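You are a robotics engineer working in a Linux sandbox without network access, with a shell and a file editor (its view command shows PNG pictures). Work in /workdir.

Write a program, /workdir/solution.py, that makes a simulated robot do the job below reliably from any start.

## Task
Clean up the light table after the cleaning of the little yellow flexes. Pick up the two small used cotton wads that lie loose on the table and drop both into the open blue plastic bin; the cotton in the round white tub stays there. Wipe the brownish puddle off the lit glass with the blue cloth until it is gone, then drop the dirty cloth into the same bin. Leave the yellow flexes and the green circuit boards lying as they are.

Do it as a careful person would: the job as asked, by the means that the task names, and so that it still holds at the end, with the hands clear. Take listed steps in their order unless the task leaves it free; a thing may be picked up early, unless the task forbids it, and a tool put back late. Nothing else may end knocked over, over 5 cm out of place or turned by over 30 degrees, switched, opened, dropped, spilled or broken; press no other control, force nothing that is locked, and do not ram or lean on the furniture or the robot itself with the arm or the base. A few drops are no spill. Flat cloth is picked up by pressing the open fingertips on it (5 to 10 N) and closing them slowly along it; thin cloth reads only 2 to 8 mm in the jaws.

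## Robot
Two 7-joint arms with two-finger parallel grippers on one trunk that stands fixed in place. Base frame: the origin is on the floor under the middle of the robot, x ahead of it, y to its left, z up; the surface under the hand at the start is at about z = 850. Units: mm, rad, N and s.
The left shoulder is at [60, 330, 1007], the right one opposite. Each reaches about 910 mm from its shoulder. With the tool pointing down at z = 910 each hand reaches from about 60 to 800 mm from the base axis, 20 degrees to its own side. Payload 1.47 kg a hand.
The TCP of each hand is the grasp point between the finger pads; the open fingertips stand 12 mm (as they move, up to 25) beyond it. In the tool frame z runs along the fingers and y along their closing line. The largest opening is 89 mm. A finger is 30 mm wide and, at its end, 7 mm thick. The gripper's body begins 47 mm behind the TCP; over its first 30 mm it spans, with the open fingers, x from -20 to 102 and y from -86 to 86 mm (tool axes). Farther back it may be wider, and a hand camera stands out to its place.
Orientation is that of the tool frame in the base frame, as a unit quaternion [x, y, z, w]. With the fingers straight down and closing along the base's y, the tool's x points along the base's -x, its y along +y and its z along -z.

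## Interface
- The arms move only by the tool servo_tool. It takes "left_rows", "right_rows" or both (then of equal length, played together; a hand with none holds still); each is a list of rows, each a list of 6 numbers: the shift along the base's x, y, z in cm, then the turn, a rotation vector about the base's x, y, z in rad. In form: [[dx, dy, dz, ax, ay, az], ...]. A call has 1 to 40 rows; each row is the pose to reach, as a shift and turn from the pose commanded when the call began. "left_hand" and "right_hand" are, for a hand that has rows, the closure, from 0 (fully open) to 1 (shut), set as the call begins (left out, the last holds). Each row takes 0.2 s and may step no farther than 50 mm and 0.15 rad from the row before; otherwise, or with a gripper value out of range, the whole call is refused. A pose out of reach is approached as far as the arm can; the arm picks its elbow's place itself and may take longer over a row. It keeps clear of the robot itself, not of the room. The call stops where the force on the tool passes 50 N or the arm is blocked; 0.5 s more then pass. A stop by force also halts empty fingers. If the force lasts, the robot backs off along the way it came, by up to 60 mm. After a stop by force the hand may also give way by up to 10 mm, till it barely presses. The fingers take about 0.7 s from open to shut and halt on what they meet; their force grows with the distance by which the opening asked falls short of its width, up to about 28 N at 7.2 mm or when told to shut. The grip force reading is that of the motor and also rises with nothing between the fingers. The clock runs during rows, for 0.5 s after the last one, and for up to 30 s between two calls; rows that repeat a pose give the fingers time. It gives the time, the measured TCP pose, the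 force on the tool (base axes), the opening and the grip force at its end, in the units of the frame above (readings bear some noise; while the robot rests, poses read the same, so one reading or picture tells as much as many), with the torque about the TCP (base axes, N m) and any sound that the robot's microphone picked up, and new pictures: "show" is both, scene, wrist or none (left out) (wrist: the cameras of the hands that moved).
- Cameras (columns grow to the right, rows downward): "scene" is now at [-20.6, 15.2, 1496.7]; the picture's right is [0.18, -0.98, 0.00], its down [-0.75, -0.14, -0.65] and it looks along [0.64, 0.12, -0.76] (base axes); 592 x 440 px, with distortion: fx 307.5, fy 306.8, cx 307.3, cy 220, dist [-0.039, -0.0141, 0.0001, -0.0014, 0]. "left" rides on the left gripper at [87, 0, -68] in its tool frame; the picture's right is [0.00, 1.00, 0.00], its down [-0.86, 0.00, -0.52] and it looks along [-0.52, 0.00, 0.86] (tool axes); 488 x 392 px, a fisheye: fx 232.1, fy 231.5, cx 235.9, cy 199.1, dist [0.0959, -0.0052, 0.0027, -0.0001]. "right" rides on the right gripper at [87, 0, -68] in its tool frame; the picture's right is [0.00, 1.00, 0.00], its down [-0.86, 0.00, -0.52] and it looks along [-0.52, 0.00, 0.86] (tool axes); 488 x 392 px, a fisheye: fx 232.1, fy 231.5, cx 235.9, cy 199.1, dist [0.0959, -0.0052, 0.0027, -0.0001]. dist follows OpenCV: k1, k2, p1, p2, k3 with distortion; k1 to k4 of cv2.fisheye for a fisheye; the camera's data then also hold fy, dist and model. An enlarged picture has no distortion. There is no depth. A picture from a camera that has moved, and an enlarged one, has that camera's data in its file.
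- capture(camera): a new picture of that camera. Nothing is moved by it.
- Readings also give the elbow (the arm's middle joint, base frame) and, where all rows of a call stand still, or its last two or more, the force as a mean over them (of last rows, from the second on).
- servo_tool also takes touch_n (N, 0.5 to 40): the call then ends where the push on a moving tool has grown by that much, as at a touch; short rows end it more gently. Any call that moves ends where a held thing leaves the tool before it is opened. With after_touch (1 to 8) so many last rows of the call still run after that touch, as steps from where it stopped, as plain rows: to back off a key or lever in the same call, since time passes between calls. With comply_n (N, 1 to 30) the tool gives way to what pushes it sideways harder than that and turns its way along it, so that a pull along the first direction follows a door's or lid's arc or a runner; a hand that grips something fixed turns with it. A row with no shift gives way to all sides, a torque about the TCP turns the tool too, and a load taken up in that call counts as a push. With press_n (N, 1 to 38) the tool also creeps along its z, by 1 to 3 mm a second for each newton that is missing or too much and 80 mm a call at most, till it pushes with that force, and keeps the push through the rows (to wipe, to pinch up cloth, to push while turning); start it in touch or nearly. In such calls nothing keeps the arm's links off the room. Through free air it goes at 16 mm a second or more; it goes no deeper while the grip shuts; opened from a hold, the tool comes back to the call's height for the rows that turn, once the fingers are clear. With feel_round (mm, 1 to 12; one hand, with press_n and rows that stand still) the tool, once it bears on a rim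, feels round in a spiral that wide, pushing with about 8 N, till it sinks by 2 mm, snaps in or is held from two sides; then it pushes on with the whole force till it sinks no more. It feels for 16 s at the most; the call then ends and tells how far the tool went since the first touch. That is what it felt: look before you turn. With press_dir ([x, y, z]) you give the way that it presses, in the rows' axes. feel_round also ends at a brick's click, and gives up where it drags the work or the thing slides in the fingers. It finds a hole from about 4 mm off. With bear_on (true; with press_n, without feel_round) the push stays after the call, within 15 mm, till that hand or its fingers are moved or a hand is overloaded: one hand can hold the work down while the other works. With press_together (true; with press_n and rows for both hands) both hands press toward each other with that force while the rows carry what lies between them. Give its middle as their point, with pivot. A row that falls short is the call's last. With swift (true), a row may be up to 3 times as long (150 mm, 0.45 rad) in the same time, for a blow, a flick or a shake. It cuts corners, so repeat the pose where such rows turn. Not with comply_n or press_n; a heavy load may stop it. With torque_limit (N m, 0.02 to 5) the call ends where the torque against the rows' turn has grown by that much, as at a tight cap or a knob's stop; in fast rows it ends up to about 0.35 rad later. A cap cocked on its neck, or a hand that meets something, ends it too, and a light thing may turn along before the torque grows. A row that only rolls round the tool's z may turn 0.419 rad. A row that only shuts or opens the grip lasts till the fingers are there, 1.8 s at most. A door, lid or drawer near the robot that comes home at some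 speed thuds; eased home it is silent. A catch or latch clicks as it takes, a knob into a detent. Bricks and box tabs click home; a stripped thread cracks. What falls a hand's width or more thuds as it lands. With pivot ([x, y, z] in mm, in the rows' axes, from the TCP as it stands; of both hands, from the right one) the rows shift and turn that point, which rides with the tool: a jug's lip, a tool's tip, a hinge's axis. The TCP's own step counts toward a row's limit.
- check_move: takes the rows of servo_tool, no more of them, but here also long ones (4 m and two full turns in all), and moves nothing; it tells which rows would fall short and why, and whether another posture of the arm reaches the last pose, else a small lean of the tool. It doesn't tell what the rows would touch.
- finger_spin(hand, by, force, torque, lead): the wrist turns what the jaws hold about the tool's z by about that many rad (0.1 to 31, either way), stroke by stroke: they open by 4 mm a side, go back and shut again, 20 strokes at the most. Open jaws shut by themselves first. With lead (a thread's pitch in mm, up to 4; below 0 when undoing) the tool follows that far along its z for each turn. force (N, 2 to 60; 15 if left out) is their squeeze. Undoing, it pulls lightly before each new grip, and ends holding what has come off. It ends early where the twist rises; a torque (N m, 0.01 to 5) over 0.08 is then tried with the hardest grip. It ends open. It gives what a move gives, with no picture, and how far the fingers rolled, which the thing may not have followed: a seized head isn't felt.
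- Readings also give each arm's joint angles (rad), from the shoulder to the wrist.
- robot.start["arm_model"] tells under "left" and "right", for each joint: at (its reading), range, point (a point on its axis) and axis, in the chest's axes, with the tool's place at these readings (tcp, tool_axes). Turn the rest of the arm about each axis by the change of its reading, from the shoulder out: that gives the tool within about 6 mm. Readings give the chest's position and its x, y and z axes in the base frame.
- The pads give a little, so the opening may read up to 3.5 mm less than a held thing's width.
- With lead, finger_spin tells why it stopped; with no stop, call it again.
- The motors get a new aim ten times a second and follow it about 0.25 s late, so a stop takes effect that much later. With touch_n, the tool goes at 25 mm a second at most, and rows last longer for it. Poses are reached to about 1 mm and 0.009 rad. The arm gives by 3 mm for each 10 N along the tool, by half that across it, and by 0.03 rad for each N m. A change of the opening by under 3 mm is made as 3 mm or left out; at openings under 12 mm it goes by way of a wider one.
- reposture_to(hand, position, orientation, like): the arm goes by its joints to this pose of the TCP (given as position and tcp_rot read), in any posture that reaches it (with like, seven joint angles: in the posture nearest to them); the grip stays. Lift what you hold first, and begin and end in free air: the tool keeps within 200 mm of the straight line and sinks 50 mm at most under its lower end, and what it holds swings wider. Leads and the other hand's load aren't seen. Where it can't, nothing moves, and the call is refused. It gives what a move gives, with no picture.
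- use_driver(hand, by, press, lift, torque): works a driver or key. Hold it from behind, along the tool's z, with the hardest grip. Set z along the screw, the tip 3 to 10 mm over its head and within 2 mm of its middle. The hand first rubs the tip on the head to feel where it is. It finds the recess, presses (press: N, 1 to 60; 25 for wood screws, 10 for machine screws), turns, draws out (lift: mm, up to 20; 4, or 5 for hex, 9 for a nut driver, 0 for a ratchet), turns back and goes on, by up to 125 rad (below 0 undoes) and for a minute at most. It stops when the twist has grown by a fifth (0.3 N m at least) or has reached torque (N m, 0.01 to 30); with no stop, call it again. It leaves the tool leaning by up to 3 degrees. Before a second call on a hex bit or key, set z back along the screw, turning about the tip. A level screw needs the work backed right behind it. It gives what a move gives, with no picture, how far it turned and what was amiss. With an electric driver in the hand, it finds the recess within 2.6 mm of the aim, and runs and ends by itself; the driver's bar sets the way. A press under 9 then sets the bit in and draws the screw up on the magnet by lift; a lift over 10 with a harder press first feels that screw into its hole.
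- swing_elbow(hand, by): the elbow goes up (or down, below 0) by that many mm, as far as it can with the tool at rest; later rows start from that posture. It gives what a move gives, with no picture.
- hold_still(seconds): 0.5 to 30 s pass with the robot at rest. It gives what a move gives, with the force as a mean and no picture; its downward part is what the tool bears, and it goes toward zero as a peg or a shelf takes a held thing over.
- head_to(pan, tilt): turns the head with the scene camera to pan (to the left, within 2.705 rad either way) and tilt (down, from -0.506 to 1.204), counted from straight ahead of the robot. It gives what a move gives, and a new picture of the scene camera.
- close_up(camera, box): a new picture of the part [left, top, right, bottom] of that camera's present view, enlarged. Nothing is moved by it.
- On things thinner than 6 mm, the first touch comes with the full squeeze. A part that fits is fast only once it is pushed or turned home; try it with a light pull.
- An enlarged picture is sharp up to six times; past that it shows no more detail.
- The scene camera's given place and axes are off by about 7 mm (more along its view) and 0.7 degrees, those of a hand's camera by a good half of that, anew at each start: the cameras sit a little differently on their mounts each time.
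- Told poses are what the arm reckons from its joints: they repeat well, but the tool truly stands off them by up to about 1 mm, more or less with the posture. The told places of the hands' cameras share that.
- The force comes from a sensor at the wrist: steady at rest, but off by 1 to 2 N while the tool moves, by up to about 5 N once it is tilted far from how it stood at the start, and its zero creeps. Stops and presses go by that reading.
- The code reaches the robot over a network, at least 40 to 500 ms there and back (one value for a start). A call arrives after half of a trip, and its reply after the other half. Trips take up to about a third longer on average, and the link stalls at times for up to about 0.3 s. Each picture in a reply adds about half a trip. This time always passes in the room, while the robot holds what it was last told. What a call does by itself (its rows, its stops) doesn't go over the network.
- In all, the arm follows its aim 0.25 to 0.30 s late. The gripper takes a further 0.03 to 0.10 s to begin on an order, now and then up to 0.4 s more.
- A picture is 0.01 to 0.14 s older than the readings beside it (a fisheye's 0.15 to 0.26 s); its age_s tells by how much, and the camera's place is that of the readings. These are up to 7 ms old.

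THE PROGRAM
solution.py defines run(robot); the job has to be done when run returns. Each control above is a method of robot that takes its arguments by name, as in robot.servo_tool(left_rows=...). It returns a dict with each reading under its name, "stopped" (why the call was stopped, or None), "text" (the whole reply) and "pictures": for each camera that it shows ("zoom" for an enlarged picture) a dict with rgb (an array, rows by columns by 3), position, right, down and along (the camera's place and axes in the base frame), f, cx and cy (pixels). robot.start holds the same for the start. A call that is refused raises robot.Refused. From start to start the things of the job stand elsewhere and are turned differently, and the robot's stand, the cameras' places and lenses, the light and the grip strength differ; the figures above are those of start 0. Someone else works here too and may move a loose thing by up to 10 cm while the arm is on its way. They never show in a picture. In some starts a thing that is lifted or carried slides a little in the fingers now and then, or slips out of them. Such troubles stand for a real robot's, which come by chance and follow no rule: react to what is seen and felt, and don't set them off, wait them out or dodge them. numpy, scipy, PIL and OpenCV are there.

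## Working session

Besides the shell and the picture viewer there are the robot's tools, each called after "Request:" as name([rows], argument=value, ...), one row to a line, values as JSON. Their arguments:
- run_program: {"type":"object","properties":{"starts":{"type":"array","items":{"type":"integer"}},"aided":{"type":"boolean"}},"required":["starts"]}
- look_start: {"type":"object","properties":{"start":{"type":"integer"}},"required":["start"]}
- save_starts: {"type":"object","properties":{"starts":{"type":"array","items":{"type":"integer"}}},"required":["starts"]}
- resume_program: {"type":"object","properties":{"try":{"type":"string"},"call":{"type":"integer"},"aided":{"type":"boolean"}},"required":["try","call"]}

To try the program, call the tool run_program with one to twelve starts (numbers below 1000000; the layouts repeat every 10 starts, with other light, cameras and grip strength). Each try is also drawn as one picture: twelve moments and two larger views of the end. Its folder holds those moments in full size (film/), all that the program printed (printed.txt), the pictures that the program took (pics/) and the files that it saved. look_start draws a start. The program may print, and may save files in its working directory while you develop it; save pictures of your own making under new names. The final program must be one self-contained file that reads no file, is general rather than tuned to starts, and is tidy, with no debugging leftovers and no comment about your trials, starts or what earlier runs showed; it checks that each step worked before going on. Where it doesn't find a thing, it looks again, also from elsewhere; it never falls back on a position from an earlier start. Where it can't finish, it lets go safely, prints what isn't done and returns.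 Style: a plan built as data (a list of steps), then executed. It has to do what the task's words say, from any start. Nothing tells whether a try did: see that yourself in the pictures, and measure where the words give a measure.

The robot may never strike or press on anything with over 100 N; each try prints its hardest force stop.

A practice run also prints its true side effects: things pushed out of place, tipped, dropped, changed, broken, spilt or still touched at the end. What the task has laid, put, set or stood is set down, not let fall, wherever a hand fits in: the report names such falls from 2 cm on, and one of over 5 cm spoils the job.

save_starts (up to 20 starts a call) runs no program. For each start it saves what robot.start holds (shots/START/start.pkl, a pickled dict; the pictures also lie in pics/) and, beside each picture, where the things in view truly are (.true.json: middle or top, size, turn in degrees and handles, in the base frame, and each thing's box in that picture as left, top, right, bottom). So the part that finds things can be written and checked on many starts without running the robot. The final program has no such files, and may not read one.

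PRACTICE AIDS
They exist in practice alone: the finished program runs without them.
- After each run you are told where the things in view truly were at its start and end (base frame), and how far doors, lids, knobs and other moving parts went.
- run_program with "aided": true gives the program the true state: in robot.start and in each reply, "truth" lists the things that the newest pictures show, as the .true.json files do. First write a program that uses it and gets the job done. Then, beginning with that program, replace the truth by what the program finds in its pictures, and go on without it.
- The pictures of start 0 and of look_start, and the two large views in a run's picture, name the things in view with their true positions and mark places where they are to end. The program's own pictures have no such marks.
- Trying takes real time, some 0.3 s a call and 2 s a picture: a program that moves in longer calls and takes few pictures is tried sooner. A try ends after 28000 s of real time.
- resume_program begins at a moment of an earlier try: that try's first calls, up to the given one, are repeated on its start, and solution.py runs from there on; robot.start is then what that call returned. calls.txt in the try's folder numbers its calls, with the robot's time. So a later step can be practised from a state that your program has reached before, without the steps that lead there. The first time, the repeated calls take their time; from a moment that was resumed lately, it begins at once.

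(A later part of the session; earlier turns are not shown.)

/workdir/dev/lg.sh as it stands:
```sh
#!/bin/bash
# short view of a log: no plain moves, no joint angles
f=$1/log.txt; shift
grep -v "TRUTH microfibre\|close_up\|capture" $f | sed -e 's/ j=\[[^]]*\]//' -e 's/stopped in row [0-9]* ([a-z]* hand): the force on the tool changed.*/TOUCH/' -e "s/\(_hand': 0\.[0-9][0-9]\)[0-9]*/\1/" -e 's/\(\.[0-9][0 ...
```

Request:
run_program(starts=[734210,58121,902342,417563,263785,681906,349127,875438])

```text
start 734210: the program ran to its end; ended at 286 s after 138 calls; force stops 0; side effects: none; picture: runs/030_start734210/film.png
truly, at the start (base frame, mm): used cotton wad middle [530.0, -161.0, 853.0]; parts bin middle [332.0, 155.0, 912.0], turned 95.0 degrees; cotton wad middle [608.0, 160.0, 854.0]; microfibre cloth middle [343.0, -202.0, 851.0], its own corners [[266.0, -128.0, 851.0], [270.0, -275.0, 851.0], [417.0, -275.0, 851.0], [413.0, -128.0, 851.0]], 100% lying open
truly, at the end (base frame, mm): used cotton wad middle [303.0, 152.0, 858.0]; parts bin middle [332.0, 155.0, 912.0], turned 95.0 degrees; cotton wad middle [359.0, 156.0, 858.0]; microfibre cloth middle [320.0, 160.0, 866.0], its own corners [[253.0, 178.0, 855.0], [256.0, 137.0, 855.0], [386.0, 176.0, 855.0], [355.0, 185.0, 855.0]], 34% lying open; curled end of the flex middle [539.0, -375.0, 856.0], turned to 1.3 degrees (shut 0.0, open 80.0); curled end of the flex middle [525.0, 556.0, 852.0], turned to 1.3 degrees (shut 0.0, open 80.0); middle of the flex middle [540.0, -362.0, 854.0], turned to 0.0 degrees (shut 0.0, open 80.0); driver flex middle [541.0, -349.0, 854.0], turned -94.0 degrees; clear flex box middle [555.0, -360.0, 864.0], turned -90.0 degrees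; curled end of the flex middle [573.0, -373.0, 856.0], turned to 1.3 degrees (shut 0.0, open 80.0); middle of the flex middle [572.0, -360.0, 854.0], turned to 0.0 degrees (shut 0.0, open 80.0); driver flex middle [571.0, -347.0, 854.0], turned -87.0 degrees
truly, parts that move: middle of the flex turns from 0 (shut) to 80 (open) degrees: 0 at the start, 0 to 0 on the way, 0 at the end; curled end of the flex turns from 0 (shut) to 80 (open) degrees: 1.3 at the start, 1.3 to 1.3 on the way, 1.3 at the end; curled end of the flex turns from 0 (shut) to 80 (open) degrees: 1.3 at the start, 1.3 to 1.3 on the way, 1.3 at the end; curled end of the flex turns from 0 (shut) to 80 (open) degrees: 1.3 at the start, 1.3 to 1.3 on the way, 1.3 at the end; tweezer leg turns from 0 (shut) to 4 (open) degrees: -0 at the start, -0 to -0 on the way, -0 at the end; solvent dish slides from 0 (shut) to 6 (open) mm: -0 at the start, -0 to -0 on the way, -0 at the end; dispenser lid turns from 0 (shut) to 115 (open) degrees: 115 at the start, 115 to 115 on the way, 115 at the end; middle of the flex turns from 0 (shut) to 80 (open) degrees: 0 at the start, 0 to 0 on the way, 0 at the end
Done: the bin is found.
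Done: the first cotton wad is in the bin.
Done: the second cotton wad is in the bin.
Done: the puddle is wiped off the glass.
Done: the cloth is in the bin.
Done: the hands are clear.

start 58121: the program ran to its end; ended at 271 s after 140 calls; force stops 0; side effects: none; picture: runs/030_start58121/film.png
truly, at the start (base frame, mm): used cotton wad middle [530.0, -111.0, 853.0]; parts bin middle [360.0, 245.0, 912.0], turned 22.0 degrees; cotton wad middle [608.0, 210.0, 854.0]; microfibre cloth middle [343.0, -152.0, 851.0], its own corners [[266.0, -78.0, 851.0], [270.0, -225.0, 851.0], [417.0, -225.0, 851.0], [413.0, -78.0, 851.0]], 100% lying open; curled end of the flex middle [539.0, -325.0, 856.0], turned to 1.3 degrees (shut 0.0, open 80.0); middle of the flex middle [540.0, -312.0, 854.0], turned to 0.0 degrees (shut 0.0, open 80.0); driver flex middle [541.0, -299.0, 854.0], turned -94.0 degrees; clear flex box middle [555.0, -310.0, 864.0], turned -90.0 degrees; curled end of the flex middle [573.0, -323.0, 856.0], turned to 1.3 degrees (shut 0.0, open 80.0); middle of the flex middle [572.0, -310.0, 854.0], turned to 0.0 degrees (shut 0.0, open 80.0); driver flex middle [571.0, -297.0, 854.0], turned -87.0 degrees
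truly, at the end (base frame, mm): parts bin middle [360.0, 245.0, 912.0], turned 22.0 degrees; cotton wad middle [366.0, 210.0, 861.0]; microfibre cloth middle [365.0, 252.0, 866.0], its own corners [[343.0, 322.0, 855.0], [325.0, 296.0, 855.0], [385.0, 193.0, 858.0], [408.0, 217.0, 859.0]], 36% lying open; driver flex middle [499.0, 614.0, 850.0], turned -18.0 degrees; curled end of the flex middle [539.0, -325.0, 856.0], turned to 1.3 degrees (shut 0.0, open 80.0); middle of the flex middle [512.0, 610.0, 850.0], turned to 0.0 degrees (shut 0.0, open 80.0); curled end of the flex middle [524.0, 606.0, 852.0], turned to 1.3 degrees (shut 0.0, open 80.0); middle of the flex middle [540.0, -312.0, 854.0], turned to 0.0 degrees (shut 0.0, open 80.0); driver flex middle [541.0, -299.0, 854.0], turned -94.0 degrees; clear flex box middle [555.0, -310.0, 864.0], turned -90.0 degrees
truly, parts that move: curled end of the flex turns from 0 (shut) to 80 (open) degrees: 1.3 at the start, 1.3 to 1.3 on the way, 1.3 at the end; middle of the flex turns from 0 (shut) to 80 (open) degrees: 0 at the start, 0 to 0 on the way, 0 at the end; curled end of the flex turns from 0 (shut) to 80 (open) degrees: 1.3 at the start, 1.3 to 1.3 on the way, 1.3 at the end; middle of the flex turns from 0 (shut) to 80 (open) degrees: 0 at the start, 0 to 0 on the way, 0 at the end; middle of the flex turns from 0 (shut) to 80 (open) degrees: 0 at the start, 0 to 0 on the way, 0 at the end; curled end of the flex turns from 0 (shut) to 80 (open) degrees: 1.3 at the start, 1.3 to 1.3 on the way, 1.3 at the end; middle of the flex turns from 0 (shut) to 80 (open) degrees: 0 at the start, 0 to 0 on the way, 0 at the end; curled end of the flex turns from 0 (shut) to 80 (open) degrees: 1.3 at the start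, 1.3 to 1.3 on the way, 1.3 at the end
Done: the bin is found.
Done: the first cotton wad is in the bin.
Done: the second cotton wad is in the bin.
Done: the puddle is wiped off the glass.
Done: the cloth is in the bin.
Done: the hands are clear.

start 902342: the program ran to its end; ended at 309 s after 144 calls; force stops 0; side effects: none; picture: runs/030_start902342/film.png
truly, at the start (base frame, mm): used cotton wad middle [530.0, -111.0, 853.0]; parts bin middle [341.0, 223.0, 912.0], turned 129.0 degrees; cotton wad middle [608.0, 210.0, 854.0]; microfibre cloth middle [343.0, -152.0, 851.0], its own corners [[266.0, -78.0, 851.0], [270.0, -225.0, 851.0], [417.0, -225.0, 851.0], [413.0, -78.0, 851.0]], 100% lying open; curled end of the flex middle [539.0, -325.0, 856.0], turned to 1.3 degrees (shut 0.0, open 80.0); middle of the flex middle [540.0, -312.0, 854.0], turned to 0.0 degrees (shut 0.0, open 80.0); driver flex middle [541.0, -299.0, 854.0], turned -94.0 degrees; clear flex box middle [555.0, -310.0, 864.0], turned -90.0 degrees; curled end of the flex middle [573.0, -323.0, 856.0], turned to 1.3 degrees (shut 0.0, open 80.0); middle of the flex middle [572.0, -310.0, 854.0], turned to 0.0 degrees (shut 0.0, open 80.0); driver flex middle [571.0, -297.0, 854.0], turned -87.0 degrees
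truly, at the end (base frame, mm): parts bin middle [341.0, 223.0, 912.0], turned 129.0 degrees; cotton wad middle [357.0, 211.0, 863.0]; microfibre cloth middle [323.0, 214.0, 867.0], its own corners [[395.0, 249.0, 855.0], [354.0, 250.0, 856.0], [268.0, 184.0, 860.0], [311.0, 155.0, 855.0]], 34% lying open; driver flex middle [499.0, 614.0, 850.0], turned -18.0 degrees; curled end of the flex middle [539.0, -325.0, 856.0], turned to 1.3 degrees (shut 0.0, open 80.0); middle of the flex middle [512.0, 610.0, 850.0], turned to 0.0 degrees (shut 0.0, open 80.0); curled end of the flex middle [524.0, 606.0, 852.0], turned to 1.3 degrees (shut 0.0, open 80.0); middle of the flex middle [540.0, -312.0, 854.0], turned to 0.0 degrees (shut 0.0, open 80.0); driver flex middle [541.0, -299.0, 854.0], turned -94.0 degrees; clear flex box middle [555.0, -310.0, 864.0], turned -90.0 degrees
truly, parts that move: curled end of the flex turns from 0 (shut) to 80 (open) degrees: 1.3 at the start, 1.3 to 1.3 on the way, 1.3 at the end; middle of the flex turns from 0 (shut) to 80 (open) degrees: 0 at the start, 0 to 0 on the way, 0 at the end; curled end of the flex turns from 0 (shut) to 80 (open) degrees: 1.3 at the start, 1.3 to 1.3 on the way, 1.3 at the end; middle of the flex turns from 0 (shut) to 80 (open) degrees: 0 at the start, 0 to 0 on the way, 0 at the end; middle of the flex turns from 0 (shut) to 80 (open) degrees: 0 at the start, 0 to 0 on the way, 0 at the end; curled end of the flex turns from 0 (shut) to 80 (open) degrees: 1.3 at the start, 1.3 to 1.3 on the way, 1.3 at the end; middle of the flex turns from 0 (shut) to 80 (open) degrees: 0 at the start, 0 to 0 on the way, 0 at the end; curled end of the flex turns from 0 (shut) to 80 (open) degrees: 1.3 at the start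, 1.3 to 1.3 on the way, 1.3 at the end
Done: the bin is found.
Done: the first cotton wad is in the bin.
Done: the second cotton wad is in the bin.
Done: the puddle is wiped off the glass.
Done: the cloth is in the bin.
Done: the hands are clear.

start 417563: the program ran to its end; ended at 325 s after 143 calls; force stops 0; side effects: none; picture: runs/030_start417563/film.png
truly, at the start (base frame, mm): used cotton wad middle [530.0, -111.0, 853.0]; parts bin middle [380.0, 60.0, 912.0], turned 11.0 degrees; cotton wad middle [608.0, 210.0, 854.0]; microfibre cloth middle [343.0, -152.0, 851.0], its own corners [[266.0, -78.0, 851.0], [270.0, -225.0, 851.0], [417.0, -225.0, 851.0], [413.0, -78.0, 851.0]], 100% lying open
truly, at the end (base frame, mm): parts bin middle [380.0, 60.0, 912.0], turned 11.0 degrees; cotton wad middle [367.0, -1.0, 858.0]; microfibre cloth middle [378.0, 63.0, 865.0], its own corners [[352.0, 130.0, 855.0], [364.0, 7.0, 863.0], [405.0, -8.0, 855.0], [372.0, 130.0, 861.0]], 34% lying open; driver flex middle [499.0, 614.0, 850.0], turned -18.0 degrees; curled end of the flex middle [539.0, -325.0, 856.0], turned to 1.3 degrees (shut 0.0, open 80.0); middle of the flex middle [512.0, 610.0, 850.0], turned to 0.0 degrees (shut 0.0, open 80.0); curled end of the flex middle [525.0, 606.0, 852.0], turned to 1.3 degrees (shut 0.0, open 80.0); middle of the flex middle [540.0, -312.0, 854.0], turned to 0.0 degrees (shut 0.0, open 80.0); driver flex middle [541.0, -299.0, 854.0], turned -94.0 degrees; clear flex box middle [555.0, -310.0, 864.0], turned -90.0 degrees
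truly, parts that move: middle of the flex turns from 0 (shut) to 80 (open) degrees: 0 at the start, 0 to 0 on the way, 0 at the end; curled end of the flex turns from 0 (shut) to 80 (open) degrees: 1.3 at the start, 1.3 to 1.3 on the way, 1.3 at the end; curled end of the flex turns from 0 (shut) to 80 (open) degrees: 1.3 at the start, 1.3 to 1.3 on the way, 1.3 at the end; middle of the flex turns from 0 (shut) to 80 (open) degrees: 0 at the start, 0 to 0 on the way, 0 at the end; curled end of the flex turns from 0 (shut) to 80 (open) degrees: 1.3 at the start, 1.3 to 1.3 on the way, 1.3 at the end; middle of the flex turns from 0 (shut) to 80 (open) degrees: 0 at the start, 0 to 0 on the way, 0 at the end; curled end of the flex turns from 0 (shut) to 80 (open) degrees: 1.3 at the start, 1.3 to 1.3 on the way, 1.3 at the end; curled end of the flex turns from 0 (shut) to 80 (open) degrees: 1.3 at the start, 1.3 to 1.3 on the way, 1.3 at the end
Done: the bin is found.
Done: the first cotton wad is in the bin.
Done: the second cotton wad is in the bin.
Done: the puddle is wiped off the glass.
Done: the cloth is in the bin.
Done: the hands are clear.

start 263785: the program ran to its end; ended at 302 s after 141 calls; force stops 0; side effects: none; picture: runs/030_start263785/film.png
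truly, at the start (base frame, mm): used cotton wad middle [530.0, -61.0, 853.0]; parts bin middle [572.0, 355.0, 912.0], turned -141.0 degrees; cotton wad middle [666.0, 250.0, 854.0]; microfibre cloth middle [343.0, -102.0, 851.0], its own corners [[266.0, -28.0, 851.0], [270.0, -175.0, 851.0], [417.0, -175.0, 851.0], [413.0, -28.0, 851.0]], 100% lying open
truly, at the end (base frame, mm): used cotton wad middle [614.0, 325.0, 857.0]; parts bin middle [572.0, 355.0, 912.0], turned -141.0 degrees; cotton wad middle [584.0, 385.0, 861.0]; microfibre cloth middle [578.0, 344.0, 862.0], its own corners [[544.0, 410.0, 855.0], [555.0, 365.0, 855.0], [566.0, 263.0, 855.0], [638.0, 334.0, 855.0]], 47% lying open
truly, parts that move: curled end of the flex turns from 0 (shut) to 80 (open) degrees: 1.3 at the start, 1.3 to 1.4 on the way, 1.3 at the end; middle of the flex turns from 0 (shut) to 80 (open) degrees: 0 at the start, 0 to 0 on the way, 0 at the end; tweezer leg turns from 0 (shut) to 4 (open) degrees: -0 at the start, -0 to -0 on the way, -0 at the end; middle of the flex turns from 0 (shut) to 80 (open) degrees: 0 at the start, 0 to 0 on the way, 0 at the end; middle of the flex turns from 0 (shut) to 80 (open) degrees: 0 at the start, 0 to 0 on the way, 0 at the end; curled end of the flex turns from 0 (shut) to 80 (open) degrees: 1.3 at the start, 1.3 to 1.3 on the way, 1.3 at the end; curled end of the flex turns from 0 (shut) to 80 (open) degrees: 1.3 at the start, 1.3 to 1.3 on the way, 1.3 at the end; solvent dish slides from 0 (shut) to 6 (open) mm: -0 at the start, -0 to -0 on the way, -0 at the end
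Done: the bin is found.
Done: the first cotton wad is in the bin.
Done: the second cotton wad is in the bin.
Done: the puddle is wiped off the glass.
Done: the cloth is in the bin.
Done: the hands are clear.

start 681906: the program ran to its end; ended at 296 s after 150 calls; force stops 0; side effects: none; picture: runs/030_start681906/film.png
truly, at the start (base frame, mm): used cotton wad middle [530.0, -111.0, 853.0]; parts bin middle [334.0, 76.0, 912.0], turned 81.0 degrees; cotton wad middle [608.0, 210.0, 854.0]; microfibre cloth middle [343.0, -152.0, 851.0], its own corners [[266.0, -78.0, 851.0], [270.0, -225.0, 851.0], [417.0, -225.0, 851.0], [413.0, -78.0, 851.0]], 100% lying open; driver flex middle [541.0, -299.0, 854.0], turned -94.0 degrees; middle of the flex middle [540.0, -312.0, 854.0], turned to 0.0 degrees (shut 0.0, open 80.0); clear flex box middle [555.0, -310.0, 864.0], turned -90.0 degrees; curled end of the flex middle [539.0, -325.0, 856.0], turned to 1.3 degrees (shut 0.0, open 80.0); driver flex middle [571.0, -297.0, 854.0], turned -87.0 degrees; middle of the flex middle [572.0, -310.0, 854.0], turned to 0.0 degrees (shut 0.0, open 80.0)
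truly, at the end (base frame, mm): parts bin middle [334.0, 76.0, 912.0], turned 81.0 degrees; cotton wad middle [367.0, 52.0, 858.0]; microfibre cloth middle [326.0, 83.0, 865.0], its own corners [[272.0, 120.0, 855.0], [262.0, 83.0, 858.0], [390.0, 48.0, 855.0], [373.0, 95.0, 856.0]], 36% lying open; driver flex middle [499.0, 614.0, 850.0], turned -18.0 degrees; curled end of the flex middle [539.0, -325.0, 856.0], turned to 1.3 degrees (shut 0.0, open 80.0); middle of the flex middle [512.0, 610.0, 850.0], turned to 0.0 degrees (shut 0.0, open 80.0); curled end of the flex middle [524.0, 606.0, 852.0], turned to 1.3 degrees (shut 0.0, open 80.0); middle of the flex middle [540.0, -312.0, 854.0], turned to 0.0 degrees (shut 0.0, open 80.0); driver flex middle [541.0, -299.0, 854.0], turned -94.0 degrees; clear flex box middle [555.0, -310.0, 864.0], turned -90.0 degrees
truly, parts that move: middle of the flex turns from 0 (shut) to 80 (open) degrees: 0 at the start, 0 to 0 on the way, 0 at the end; curled end of the flex turns from 0 (shut) to 80 (open) degrees: 1.3 at the start, 1.3 to 1.3 on the way, 1.3 at the end; middle of the flex turns from 0 (shut) to 80 (open) degrees: 0 at the start, 0 to 0 on the way, 0 at the end; curled end of the flex turns from 0 (shut) to 80 (open) degrees: 1.3 at the start, 1.3 to 1.3 on the way, 1.3 at the end; middle of the flex turns from 0 (shut) to 80 (open) degrees: 0 at the start, 0 to 0 on the way, 0 at the end; curled end of the flex turns from 0 (shut) to 80 (open) degrees: 1.3 at the start, 1.3 to 1.3 on the way, 1.3 at the end; middle of the flex turns from 0 (shut) to 80 (open) degrees: 0 at the start, 0 to 0 on the way, 0 at the end; curled end of the flex turns from 0 (shut) to 80 (open) degrees: 1.3 at the start, 1.3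 to 1.3 on the way, 1.3 at the end
Done: the bin is found.
Done: the first cotton wad is in the bin.
Done: the second cotton wad is in the bin.
Done: the puddle is wiped off the glass.
Done: the cloth is in the bin.
Done: the hands are clear.

start 349127: the program ran to its end; ended at 317 s after 147 calls; force stops 0; side effects: none; picture: runs/030_start349127/film.png
truly, at the start (base frame, mm): used cotton wad middle [530.0, -161.0, 853.0]; parts bin middle [310.0, 216.0, 912.0], turned 23.0 degrees; cotton wad middle [608.0, 160.0, 854.0]; microfibre cloth middle [343.0, -202.0, 851.0], its own corners [[266.0, -128.0, 851.0], [270.0, -275.0, 851.0], [417.0, -275.0, 851.0], [413.0, -128.0, 851.0]], 100% lying open; curled end of the flex middle [539.0, -375.0, 856.0], turned to 1.3 degrees (shut 0.0, open 80.0); clear flex box middle [555.0, -360.0, 864.0], turned -90.0 degrees; driver flex middle [571.0, -347.0, 854.0], turned -87.0 degrees; driver flex middle [597.0, 204.0, 850.0], turned -28.0 degrees; middle of the flex middle [572.0, -360.0, 854.0], turned to 0.0 degrees (shut 0.0, open 80.0); curled end of the flex middle [573.0, -373.0, 856.0], turned to 1.3 degrees (shut 0.0, open 80.0); middle of the flex middle [608.0, 197.0, 850.0], turned to 0.0 degrees (shut 0.0, open 80.0); curled end of the flex middle [620.0, 191.0, 852.0], turned to 1.3 degrees (shut 0.0, open 80.0)
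truly, at the end (base frame, mm): used cotton wad middle [298.0, 257.0, 857.0]; parts bin middle [310.0, 216.0, 912.0], turned 23.0 degrees; cotton wad middle [311.0, 188.0, 858.0]; microfibre cloth middle [303.0, 218.0, 867.0], its own corners [[326.0, 144.0, 856.0], [356.0, 184.0, 855.0], [296.0, 289.0, 855.0], [256.0, 244.0, 855.0]], 36% lying open; driver flex middle [499.0, 564.0, 850.0], turned -18.0 degrees; middle of the flex middle [512.0, 560.0, 850.0], turned to 0.0 degrees (shut 0.0, open 80.0); curled end of the flex middle [539.0, -375.0, 856.0], turned to 1.3 degrees (shut 0.0, open 80.0); curled end of the flex middle [524.0, 556.0, 852.0], turned to 1.3 degrees (shut 0.0, open 80.0); middle of the flex middle [540.0, -362.0, 854.0], turned to 0.0 degrees (shut 0.0, open 80.0); driver flex middle [541.0, -349.0, 854.0], turned -94.0 degrees; clear flex box middle [555.0, -360.0, 864.0], turned -90.0 degrees; curled end of the flex middle [573.0, -373.0, 856.0], turned to 1.3 degrees (shut 0.0, open 80.0); middle of the flex middle [572.0, -360.0, 854.0], turned to 0.0 degrees (shut 0.0, open 80.0); driver flex middle [571.0, -347.0, 854.0], turned -87.0 degrees
truly, parts that move: curled end of the flex turns from 0 (shut) to 80 (open) degrees: 1.3 at the start, 1.3 to 1.3 on the way, 1.3 at the end; middle of the flex turns from 0 (shut) to 80 (open) degrees: 0 at the start, 0 to 0 on the way, 0 at the end; curled end of the flex turns from 0 (shut) to 80 (open) degrees: 1.3 at the start, 1.3 to 1.3 on the way, 1.3 at the end; middle of the flex turns from 0 (shut) to 80 (open) degrees: 0 at the start, 0 to 0 on the way, 0 at the end; curled end of the flex turns from 0 (shut) to 80 (open) degrees: 1.3 at the start, 1.3 to 1.3 on the way, 1.3 at the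 end; middle of the flex turns from 0 (shut) to 80 (open) degrees: 0 at the start, 0 to 0 on the way, 0 at the end; curled end of the flex turns from 0 (shut) to 80 (open) degrees: 1.3 at the start, 1.3 to 1.3 on the way, 1.3 at the end; middle of the flex turns from 0 (shut) to 80 (open) degrees: 0 at the start, 0 to 0 on the way, 0 at the end
Done: the bin is found.
Done: the first cotton wad is in the bin.
Done: the second cotton wad is in the bin.
Done: the puddle is wiped off the glass.
Done: the cloth is in the bin.
Done: the hands are clear.

start 875438: the program ran to its end; ended at 1163 s after 729 calls; force stops 0; side effects: none; picture: runs/030_start875438/film.png
truly, at the start (base frame, mm): used cotton wad middle [530.0, -211.0, 853.0]; parts bin middle [262.0, 62.0, 912.0], turned 8.0 degrees; cotton wad middle [608.0, 110.0, 854.0]; microfibre cloth middle [343.0, -252.0, 851.0], its own corners [[266.0, -178.0, 851.0], [270.0, -325.0, 851.0], [417.0, -325.0, 851.0], [413.0, -178.0, 851.0]], 100% lying open; driver flex middle [597.0, 153.0, 850.0], turned -28.0 degrees; middle of the flex middle [608.0, 147.0, 850.0], turned to 0.0 degrees (shut 0.0, open 80.0); curled end of the flex middle [620.0, 141.0, 852.0], turned to 1.3 degrees (shut 0.0, open 80.0)
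truly, at the end (base frame, mm): used cotton wad middle [310.0, 109.0, 857.0]; parts bin middle [262.0, 62.0, 912.0], turned 8.0 degrees; cotton wad middle [608.0, 110.0, 854.0]; microfibre cloth middle [267.0, 58.0, 866.0], its own corners [[270.0, -24.0, 855.0], [294.0, 44.0, 858.0], [272.0, 117.0, 855.0], [249.0, 108.0, 855.0]], 36% lying open; driver flex middle [499.0, 514.0, 850.0], turned -18.0 degrees; middle of the flex middle [512.0, 510.0, 850.0], turned to 0.0 degrees (shut 0.0, open 80.0); curled end of the flex middle [525.0, 506.0, 852.0], turned to 1.3 degrees (shut 0.0, open 80.0); curled end of the flex middle [539.0, -425.0, 856.0], turned to 1.3 degrees (shut 0.0, open 80.0); middle of the flex middle [540.0, -412.0, 854.0], turned to 0.0 degrees (shut 0.0, open 80.0); driver flex middle [541.0, -399.0, 854.0], turned -94.0 degrees; clear flex box middle [555.0, -410.0, 864.0], turned -90.0 degrees; curled end of the flex middle [573.0, -423.0, 856.0], turned to 1.3 degrees (shut 0.0, open 80.0); middle of the flex middle [572.0, -410.0, 854.0], turned to 0.0 degrees (shut 0.0, open 80.0); driver flex middle [571.0, -397.0, 854.0], turned -87.0 degrees; notched circuit board middle [564.0, 522.0, 851.0], turned -79.0 degrees
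truly, parts that move: middle of the flex turns from 0 (shut) to 80 (open) degrees: 0 at the start, 0 to 0 on the way, 0 at the end; curled end of the flex turns from 0 (shut) to 80 (open) degrees: 1.3 at the start, 1.3 to 1.3 on the way, 1.3 at the end; middle of the flex turns from 0 (shut) to 80 (open) degrees: 0 at the start, 0 to 0 on the way, 0 at the end; curled end of the flex turns from 0 (shut) to 80 (open) degrees: 1.3 at the start, 1.3 to 1.3 on the way, 1.3 at the end; curled end of the flex turns from 0 (shut) to 80 (open) degrees: 1.3 at the start, 1.3 to 1.3 on the way, 1.3 at the end; curled end of the flex turns from 0 (shut) to 80 (open) degrees: 1.3 at the start, 1.3 to 1.3 on the way, 1.3 at the end; middle of the flex turns from 0 (shut) to 80 (open) degrees: 0 at the start, 0 to 0 on the way, 0 at the end; tweezer leg turns from 0 (shut) to 4 (open) degrees: -0 at the start, -0 to -0 on the way, -0 at the end
Done: the bin is found.
Done: the first cotton wad is in the bin.
Setback: no loose wad is in view.
Setback: no loose wad is in view.
Setback: no loose wad is in view.
Setback: no loose wad is in view.
Setback: no loose wad is in view.
Setback: no loose wad is in view.
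NOT done: the second cotton wad is in the bin.
Done: the puddle is wiped off the glass.
Done: the cloth is in the bin.
Done: the hands are clear.
```

```bash
cd /workdir && ls runs | tail -12 && cat src/30_wads.py && W=170 dev/lg.sh runs/030_start875438 | head -80
```

```text
029_start62
029_start63
029_start67
029_start68
030_start263785
030_start349127
030_start417563
030_start58121
030_start681906
030_start734210
030_start875438
030_start902342

# ---------------------------------------------------------------- finding the wads

Wad = namedtuple("Wad", "middle points contrast width length fill")
RING = 19.0                     # a circle this far from a wad's middle lies wholly on its background


def stands_out(patch, background, lit):
    """How unlike a grey patch its background is: lit, much darker, or coloured. From 1 on it counts.

    Cotton in the white tub has none of these round it.
    """
    light, red, blue = np.moveaxis(background - patch, -1, 0)
    return np.maximum.reduce([lit * light / 0.14, -light / 0.55, -blue / 0.18, -red / 0.25])


def find_wads(view):
    """The loose cotton wads in a top view, the clearest first."""
    kernel = disc(4.5 / view.cell).astype(np.float32)
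    inner = cv2.filter2D(view.tones, -1, kernel / kernel.sum())
    lit = view.lit()
    angles = np.arange(16) * math.pi / 8
    ring = np.rint(RING / view.cell * np.c_[np.cos(angles), np.sin(angles)]).astype(int)
    contrast = np.partition([stands_out(inner, np.roll(view.tones, -step, (0, 1)), np.roll(lit, -step, (0, 1)))
                             for step in ring], 1, axis=0)[1]
    light, red, blue = np.moveaxis(inner, -1, 0)
    grey = (light > math.log(36)) & (np.abs(red + 0.05) < 0.23) & (blue > 0) & (blue < 0.5)
    whole = ~grown(np.pad(~view.seen, 1, constant_values=True), RING / view.cell + 3)[1:-1, 1:-1]
    wads = []
    for core in blobs((contrast > 1) & grey & whole, 8 / view.cell ** 2):
        centre = ndimage.maximum_position(ndimage.distance_transform_edt(core))
        wad = cut_out(view, centre, inner[centre], ring, lit, contrast[centre])
        if (wad and 11 <= wad.width <= 30 and 17 <= wad.length <= min(38, 2.7 * wad.width)
                and 0.55 < wad.fill < 0.84 and not has_stalk(view, wad, lit)
                and all(np.linalg.norm(wad.middle - other.middle) > 12 for other in wads)):
            wads.append(wad)
    return sorted(wads, key=lambda wad: -wad.contrast)


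def cut_out(view, centre, colour, ring, lit, contrast):
    """Part a grey patch from its background and measure it."""
    reach = np.abs(ring).max() + 2
    window = tuple(slice(c - reach, c + reach + 1) for c in centre)
    near = view.tones[window]
    on_ring = tuple((ring + reach).T)
    backgrounds = near[on_ring][stands_out(colour, near[on_ring], lit[window][on_ring]) > 1]
    like_patch = np.linalg.norm(near - colour, axis=-1)
    like_background = np.linalg.norm(near[:, :, None] - backgrounds, axis=-1).min(axis=-1)
    labels, _ = ndimage.label(opened(ndimage.binary_fill_holes(like_patch < like_background), 2.5 / view.cell))
    if not labels[reach, reach]:
        return None
    mask = labels == labels[reach, reach]
    points = view.xy[window][mask]
    width, length = np.sort(cv2.minAreaRect(points.astype(np.float32))[1]) + view.cell
    return Wad(points.mean(axis=0), points, float(contrast), width, length,
               len(points) * view.cell ** 2 / (width * length))


def has_stalk(view, patch, lit):
    """Whether a thin stick leads away from a patch, which makes it the head of a swab."""
    light = view.tones[..., 0]
    thin = cv2.morphologyEx(light, cv2.MORPH_BLACKHAT, disc(4 / view.cell)) > 0.25
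    thin &= grown(lit, 5 / view.cell)
    for angle in np.arange(0, 2 * math.pi, 0.05):
        along = patch.middle + np.arange(20, 45)[:, None] * [math.cos(angle), math.sin(angle)]
        if view.sample(thin, along).mean() > 0.85:
            return True
    return False

1 t=4.0 servo left n=17 {'left_hand': 1.0} p=[ 290.  450. 1190.] [ 2.    0.   -0.01] F=[-0.2, -0.2, 0.0] w=0.0 gf=22.7 el=1267  
2 t=5.4 servo left n=3 {'left_hand': 1.0} p=[ 290.  450. 1190.] [ 2. -0. -0.] F=[-0.3, -0.1, 0.1] w=0.0 gf=23.3 el=1267  
3 t=9.5 servo right n=17 {'right_hand': 1.0} p=[ 289. -450. 1190.] [-2. -0.  0.] F=[0.0, 0.1, 0.1] w=0.0 gf=22.8 el=1248  
4 t=11.0 swing right n=0 {} p=[ 290. -450. 1190.] [-2. -0.  0.] F=[0.0, 0.2, 0.3] w=0.0 gf=22.5 el=1273  
5 t=12.4 servo right n=3 {'right_hand': 1.0} p=[ 290. -450. 1190.] [-2.  0.  0.] F=[-0.3, 0.0, 0.1] w=0.0 gf=22.3 el=1273  
6 head_to {'pan': 0.0, 'tilt': 0.85}
   > find_bin Bin([258.3  52.9], 369) (0.3s)
7 t=17.6 servo left n=14 {} p=[ 246.   75. 1167.] [2.09 0.   0.01] F=[0.2, 0.7, -0.1] w=0.0 gf=22.8 el=1275  
8 t=19.1 swing left n=0 {} p=[ 246.   75. 1167.] [2.09 0.   0.  ] F=[-0.1, -0.1, 0.5] w=0.0 gf=22.9 el=1289  
   > find_bin Bin([267.5  48.9], 368) (0.5s)
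##### Done: the bin is found.
10 t=22.6 servo left n=10 {} p=[ 289.  450. 1190.] [2. 0. 0.] F=[-0.1, -0.1, 0.1] w=0.0 gf=22.7 el=1241  
11 t=24.0 swing left n=0 {} p=[ 289.  450. 1190.] [ 2. -0.  0.] F=[-0.1, -0.1, -0.1] w=0.0 gf=22.7 el=1266  
12 head_to {'pan': 0.0, 'tilt': 0.85}
   > find_bin Bin([257.6  53.3], 369) (0.5s)
   > find_wads [Wad([ 509.8 -217.2] c=4.8 22x22), Wad([582.   96.8] c=3.4 20x30)] (0.4s)
14 t=29.0 servo right n=9 {} p=[ 466. -292. 1032.] [-2.09 -0.   -0.01] F=[-0.1, -0.1, 0.1] w=0.0 gf=23.2 el=1304  
   > find_wads [Wad([ 531.2 -206. ] c=1.6 20x22)] (0.1s)
16 t=32.9 servo right n=14 {} p=[ 456. -163. 1032.] [-3.67  0.    0.  ] F=[-0.5, -0.3, 0.2] w=0.0 gf=22.8 el=1304  
17 t=33.9 swing right n=0 {} p=[ 456. -163. 1032.] [-3.67  0.    0.  ] F=[0.2, -0.3, 0.1] w=0.0 gf=23.0 el=1304  
   > find_wads [Wad([ 533.2 -210.4] c=1.6 20x20)] (0.1s)
   > measure_wad [Wad([ 530.  -209.2] c=1.6 20x20), 8 pts at [ 469. -222.]] (0.3s)
   > plan_wad_grasp [[530.2, -207.88, 1028.8, -3.26, -0.0, 0.0], [530.2, -207.88, 898.32, -3.26, -0.0, 0.0], [530.2, -207.88, 874.32, -3.26, -0.0, 0.0], 37.53] (0.0s)
19 t=36.1 servo right n=5 {'right_hand': 0.57} p=[ 530. -208. 1029.] [-3.26 -0.    0.  ] F=[-0.4, -0.1, 0.0] w=38.1 gf=0.0 el=1299  
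20 t=37.1 swing right n=0 {} p=[ 530. -208. 1029.] [-3.26  0.    0.  ] F=[-0.3, -0.1, -0.1] w=38.1 gf=0.1 el=1299  
21 t=43.3 servo right n=15 {'touch_n': 7} p=[ 530. -208.  898.] [-3.26 -0.   -0.01] F=[-0.1, -0.2, 0.0] w=38.1 gf=0.1 el=1290  
   > find_wads [Wad([ 534.8 -209.7] c=1.1 20x20)] (0.0s)
   > wad_is_at True (0.1s)
23 t=47.1 servo right n=17 {'touch_n': 2.5} p=[ 530. -208.  874.] [-3.27  0.    0.  ] F=[-0.3, 0.2, 0.8] w=38.1 gf=0.1 el=1287 TOUCH
24 t=49.2 servo right n=5 {'right_hand': 1.0, 'press_n': 2} p=[ 530. -208.  875.] [-3.27  0.    0.  ] F=[-0.5, -0.4, 2.5] w=0.9 gf=28.0 el=1287  
25 t=50.7 servo right n=4 {} p=[ 530. -208.  898.] [-3.26 -0.    0.  ] F=[0.0, -0.2, -0.3] w=0.9 gf=28.4 el=1290  
26 t=53.4 servo right n=10 {} p=[ 530. -207. 1029.] [-3.26 -0.   -0.01] F=[-0.1, -0.3, 0.1] w=0.9 gf=27.5 el=1298  
   > plan_drop [[260.55, 98.41, 1031.0, -3.0, 0.0, 0.0], [260.55, 98.41, 975.0, -3.0, 0.0, 0.0]] (0.0s)
27 t=57.8 servo right n=18 {} p=[ 260.   98. 1030.] [-3.01  0.    0.  ] F=[-0.2, 0.1, 0.0] w=0.9 gf=28.1 el=1301  
28 t=58.8 swing right n=0 {} p=[ 260.   98. 1030.] [-3.01  0.    0.  ] F=[-0.2, 0.1, 0.0] w=0.9 gf=28.1 el=1301  
   > refit_bin Bin([263.2  62.5], 367) (0.1s)
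30 t=62.2 servo right n=7 {'touch_n': 7} p=[261.  98. 975.] [-3.01  0.    0.  ] F=[-0.6, 0.0, 0.0] w=0.9 gf=27.7 el=1300  
31 t=63.6 servo right n=2 {'right_hand': 0.84} p=[261.  98. 975.] [-3.01  0.   -0.01] F=[-0.3, 0.0, 0.1] w=13.9 gf=0.2 el=1299  
32 t=64.9 servo right n=2 {'right_hand': 0.68} p=[261.  98. 975.] [-3.01  0.   -0.01] F=[-0.4, 0.1, 0.1] w=28.1 gf=0.0 el=1299  
33 t=66.2 servo right n=2 {'right_hand': 0.49} p=[261.  98. 975.] [-3.01  0.   -0.01] F=[0.0, 0.2, 0.2] w=44.9 gf=0.1 el=1299  
34 t=68.3 servo right n=5 {'right_hand': 1.0} p=[261.  98. 975.] [-3.01  0.   -0.01] F=[-0.2, 0.1, 0.3] w=0.0 gf=20.9 el=1299  
35 t=70.0 servo right n=3 {'right_hand': 0.49} p=[261.  98. 975.] [-3.01  0.   -0.01] F=[-0.1, 0.1, 0.2] w=45.2 gf=0.0 el=1299  
36 t=71.5 servo right n=4 {} p=[ 260.   99. 1031.] [-3. -0.  0.] F=[-0.4, -0.1, 0.3] w=45.2 gf=0.0 el=1301  
37 t=73.4 servo right n=6 {} p=[ 244.   42. 1167.] [-2.88 -0.    0.  ] F=[-0.4, 0.3, 0.1] w=45.2 gf=0.1 el=1302  
38 t=74.4 swing right n=0 {} p=[ 244.   42. 1167.] [-2.88 -0.    0.  ] F=[-0.1, 0.3, 0.1] w=45.2 gf=0.0 el=1302  
   > find_bin Bin([264.9  63.1], 368) (0.4s)
   > wads_on_floor 1 (0.0s)
##### Done: the first cotton wad is in the bin.
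41 t=78.8 servo right n=13 {} p=[ 290. -451. 1190.] [-2.  0.  0.] F=[-0.3, 0.0, 0.0] w=45.2 gf=0.1 el=1252  
42 t=80.0 swing right n=0 {} p=[ 290. -450. 1190.] [-2.  0.  0.] F=[-0.2, 0.1, 0.1] w=45.2 gf=0.0 el=1267  
43 t=83.3 servo left n=12 {} p=[ 538.  172. 1032.] [2.09 0.   0.  ] F=[0.1, 0.0, 0.2] w=0.0 gf=22.5 el=1295  
   > find_wads [Wad([612.1 100.1] c=5.4 20x29)] (0.2s)
45 t=87.3 servo left n=14 {} p=[ 537.   56. 1032.] [ 3.67 -0.    0.  ] F=[-0.2, 0.1, 0.0] w=0.0 gf=23.1 el=1278  
   > find_wads [Wad([617.6 114.7] c=5.7 19x30)] (0.1s)
47 t=88.8 servo left n=2 {} p=[ 542.   72. 1032.] [ 3.67 -0.    0.  ] F=[-0.1, -0.1, 0.0] w=0.0 gf=22.9 el=1279  
   > find_wads [Wad([617.9 114.6] c=5.9 20x27)] (0.1s)
49 t=92.7 servo left n=14 {} p=[ 575.  190. 1032.] [ 2.09 -0.   -0.  ] F=[0.0, 0.0, 0.1] w=0.0 gf=22.8 el=1285  
   > find_wads [Wad([612.3  99.8] c=5.5 20x28)] (0.1s)
51 t=94.2 servo left n=2 {} p=[ 568.  175. 1032.] [ 2.09 -0.   -0.  ] F=[0.1, 0.1, -0.1] w=0.0 gf=22.5 el=1285  
   > find_wads [Wad([612.2 100. ] c=5.3 19x30)] (0.2s)
   > measure_wad None (0.8s)
53 t=97.6 servo left n=11 {} p=[ 290.  450. 1190.] [2.01 0.   0.01] F=[0.0, 0.0, -0.2] w=0.0 gf=22.3 el=1267  
54 head_to {'pan': 0.0, 'tilt': 0.85}
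   > find_bin Bin([257.6  54.2], 369) (0.4s)
   > find_wads [Wad([582.   96.8] c=3.5 20x30)] (0.5s)
   > find_wads [] (0.5s)
   > find_wads [] (0.5s)
   > find_wads [Wad([295.9  98. ] c=1.8 20x23)] (0.3s)
   > find_wads [] (0.2s)
   > find_wads [] (0.1s)
61 t=105.9 servo left n=10 {} p=[ 355.  128. 1102.] [2.09 0.   0.  ] F=[-0.2, 0.0, 0.2] w=0.0 gf=22.7 el=1294  
62 t=106.9 swing left n=0 {} p=[ 355.  129. 1102.] [ 2.09 -0.    0.  ] F=[0.1, 0.0, 0.0] w=0.0 gf=22.4 el=1294  
   > find_wads [] (0.3s)
64 t=110.2 servo left n=9 {} p=[ 290.  450. 1190.] [2.   0.01 0.  ] F=[-0.1, 0.0, -0.2] w=0.0 gf=22.8 el=1266  
65 t=112.7 servo right n=9 {} p=[ 257. -147. 1102.] [-2.1 -0.   0. ] F=[0.2, -0.2, 0.1] w=45.2 gf=0.0 el=1252  
66 t=113.8 swing right n=0 {} p=[ 257. -148. 1102.] [-2.09 -0.    0.01] F=[-0.4, 0.3, -0.1] w=45.2 gf=0.1 el=1256  
   > find_wads [] (0.2s)
68 t=117.0 servo right n=9 {} p=[ 290. -450. 1190.] [-2.  0. -0.] F=[-0.3, 0.0, 0.0] w=45.2 gf=0.1 el=1262  
69 t=118.1 swing right n=0 {} p=[ 290. -450. 1190.] [-2.    0.   -0.01] F=[-0.3, 0.0, -0.1] w=45.2 gf=0.2 el=1267  
70 t=120.2 servo left n=7 {} p=[ 215.  273. 1102.] [ 2.1   0.   -0.01] F=[0.1, 0.2, 0.1] w=0.0 gf=22.8 el=1194  
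```

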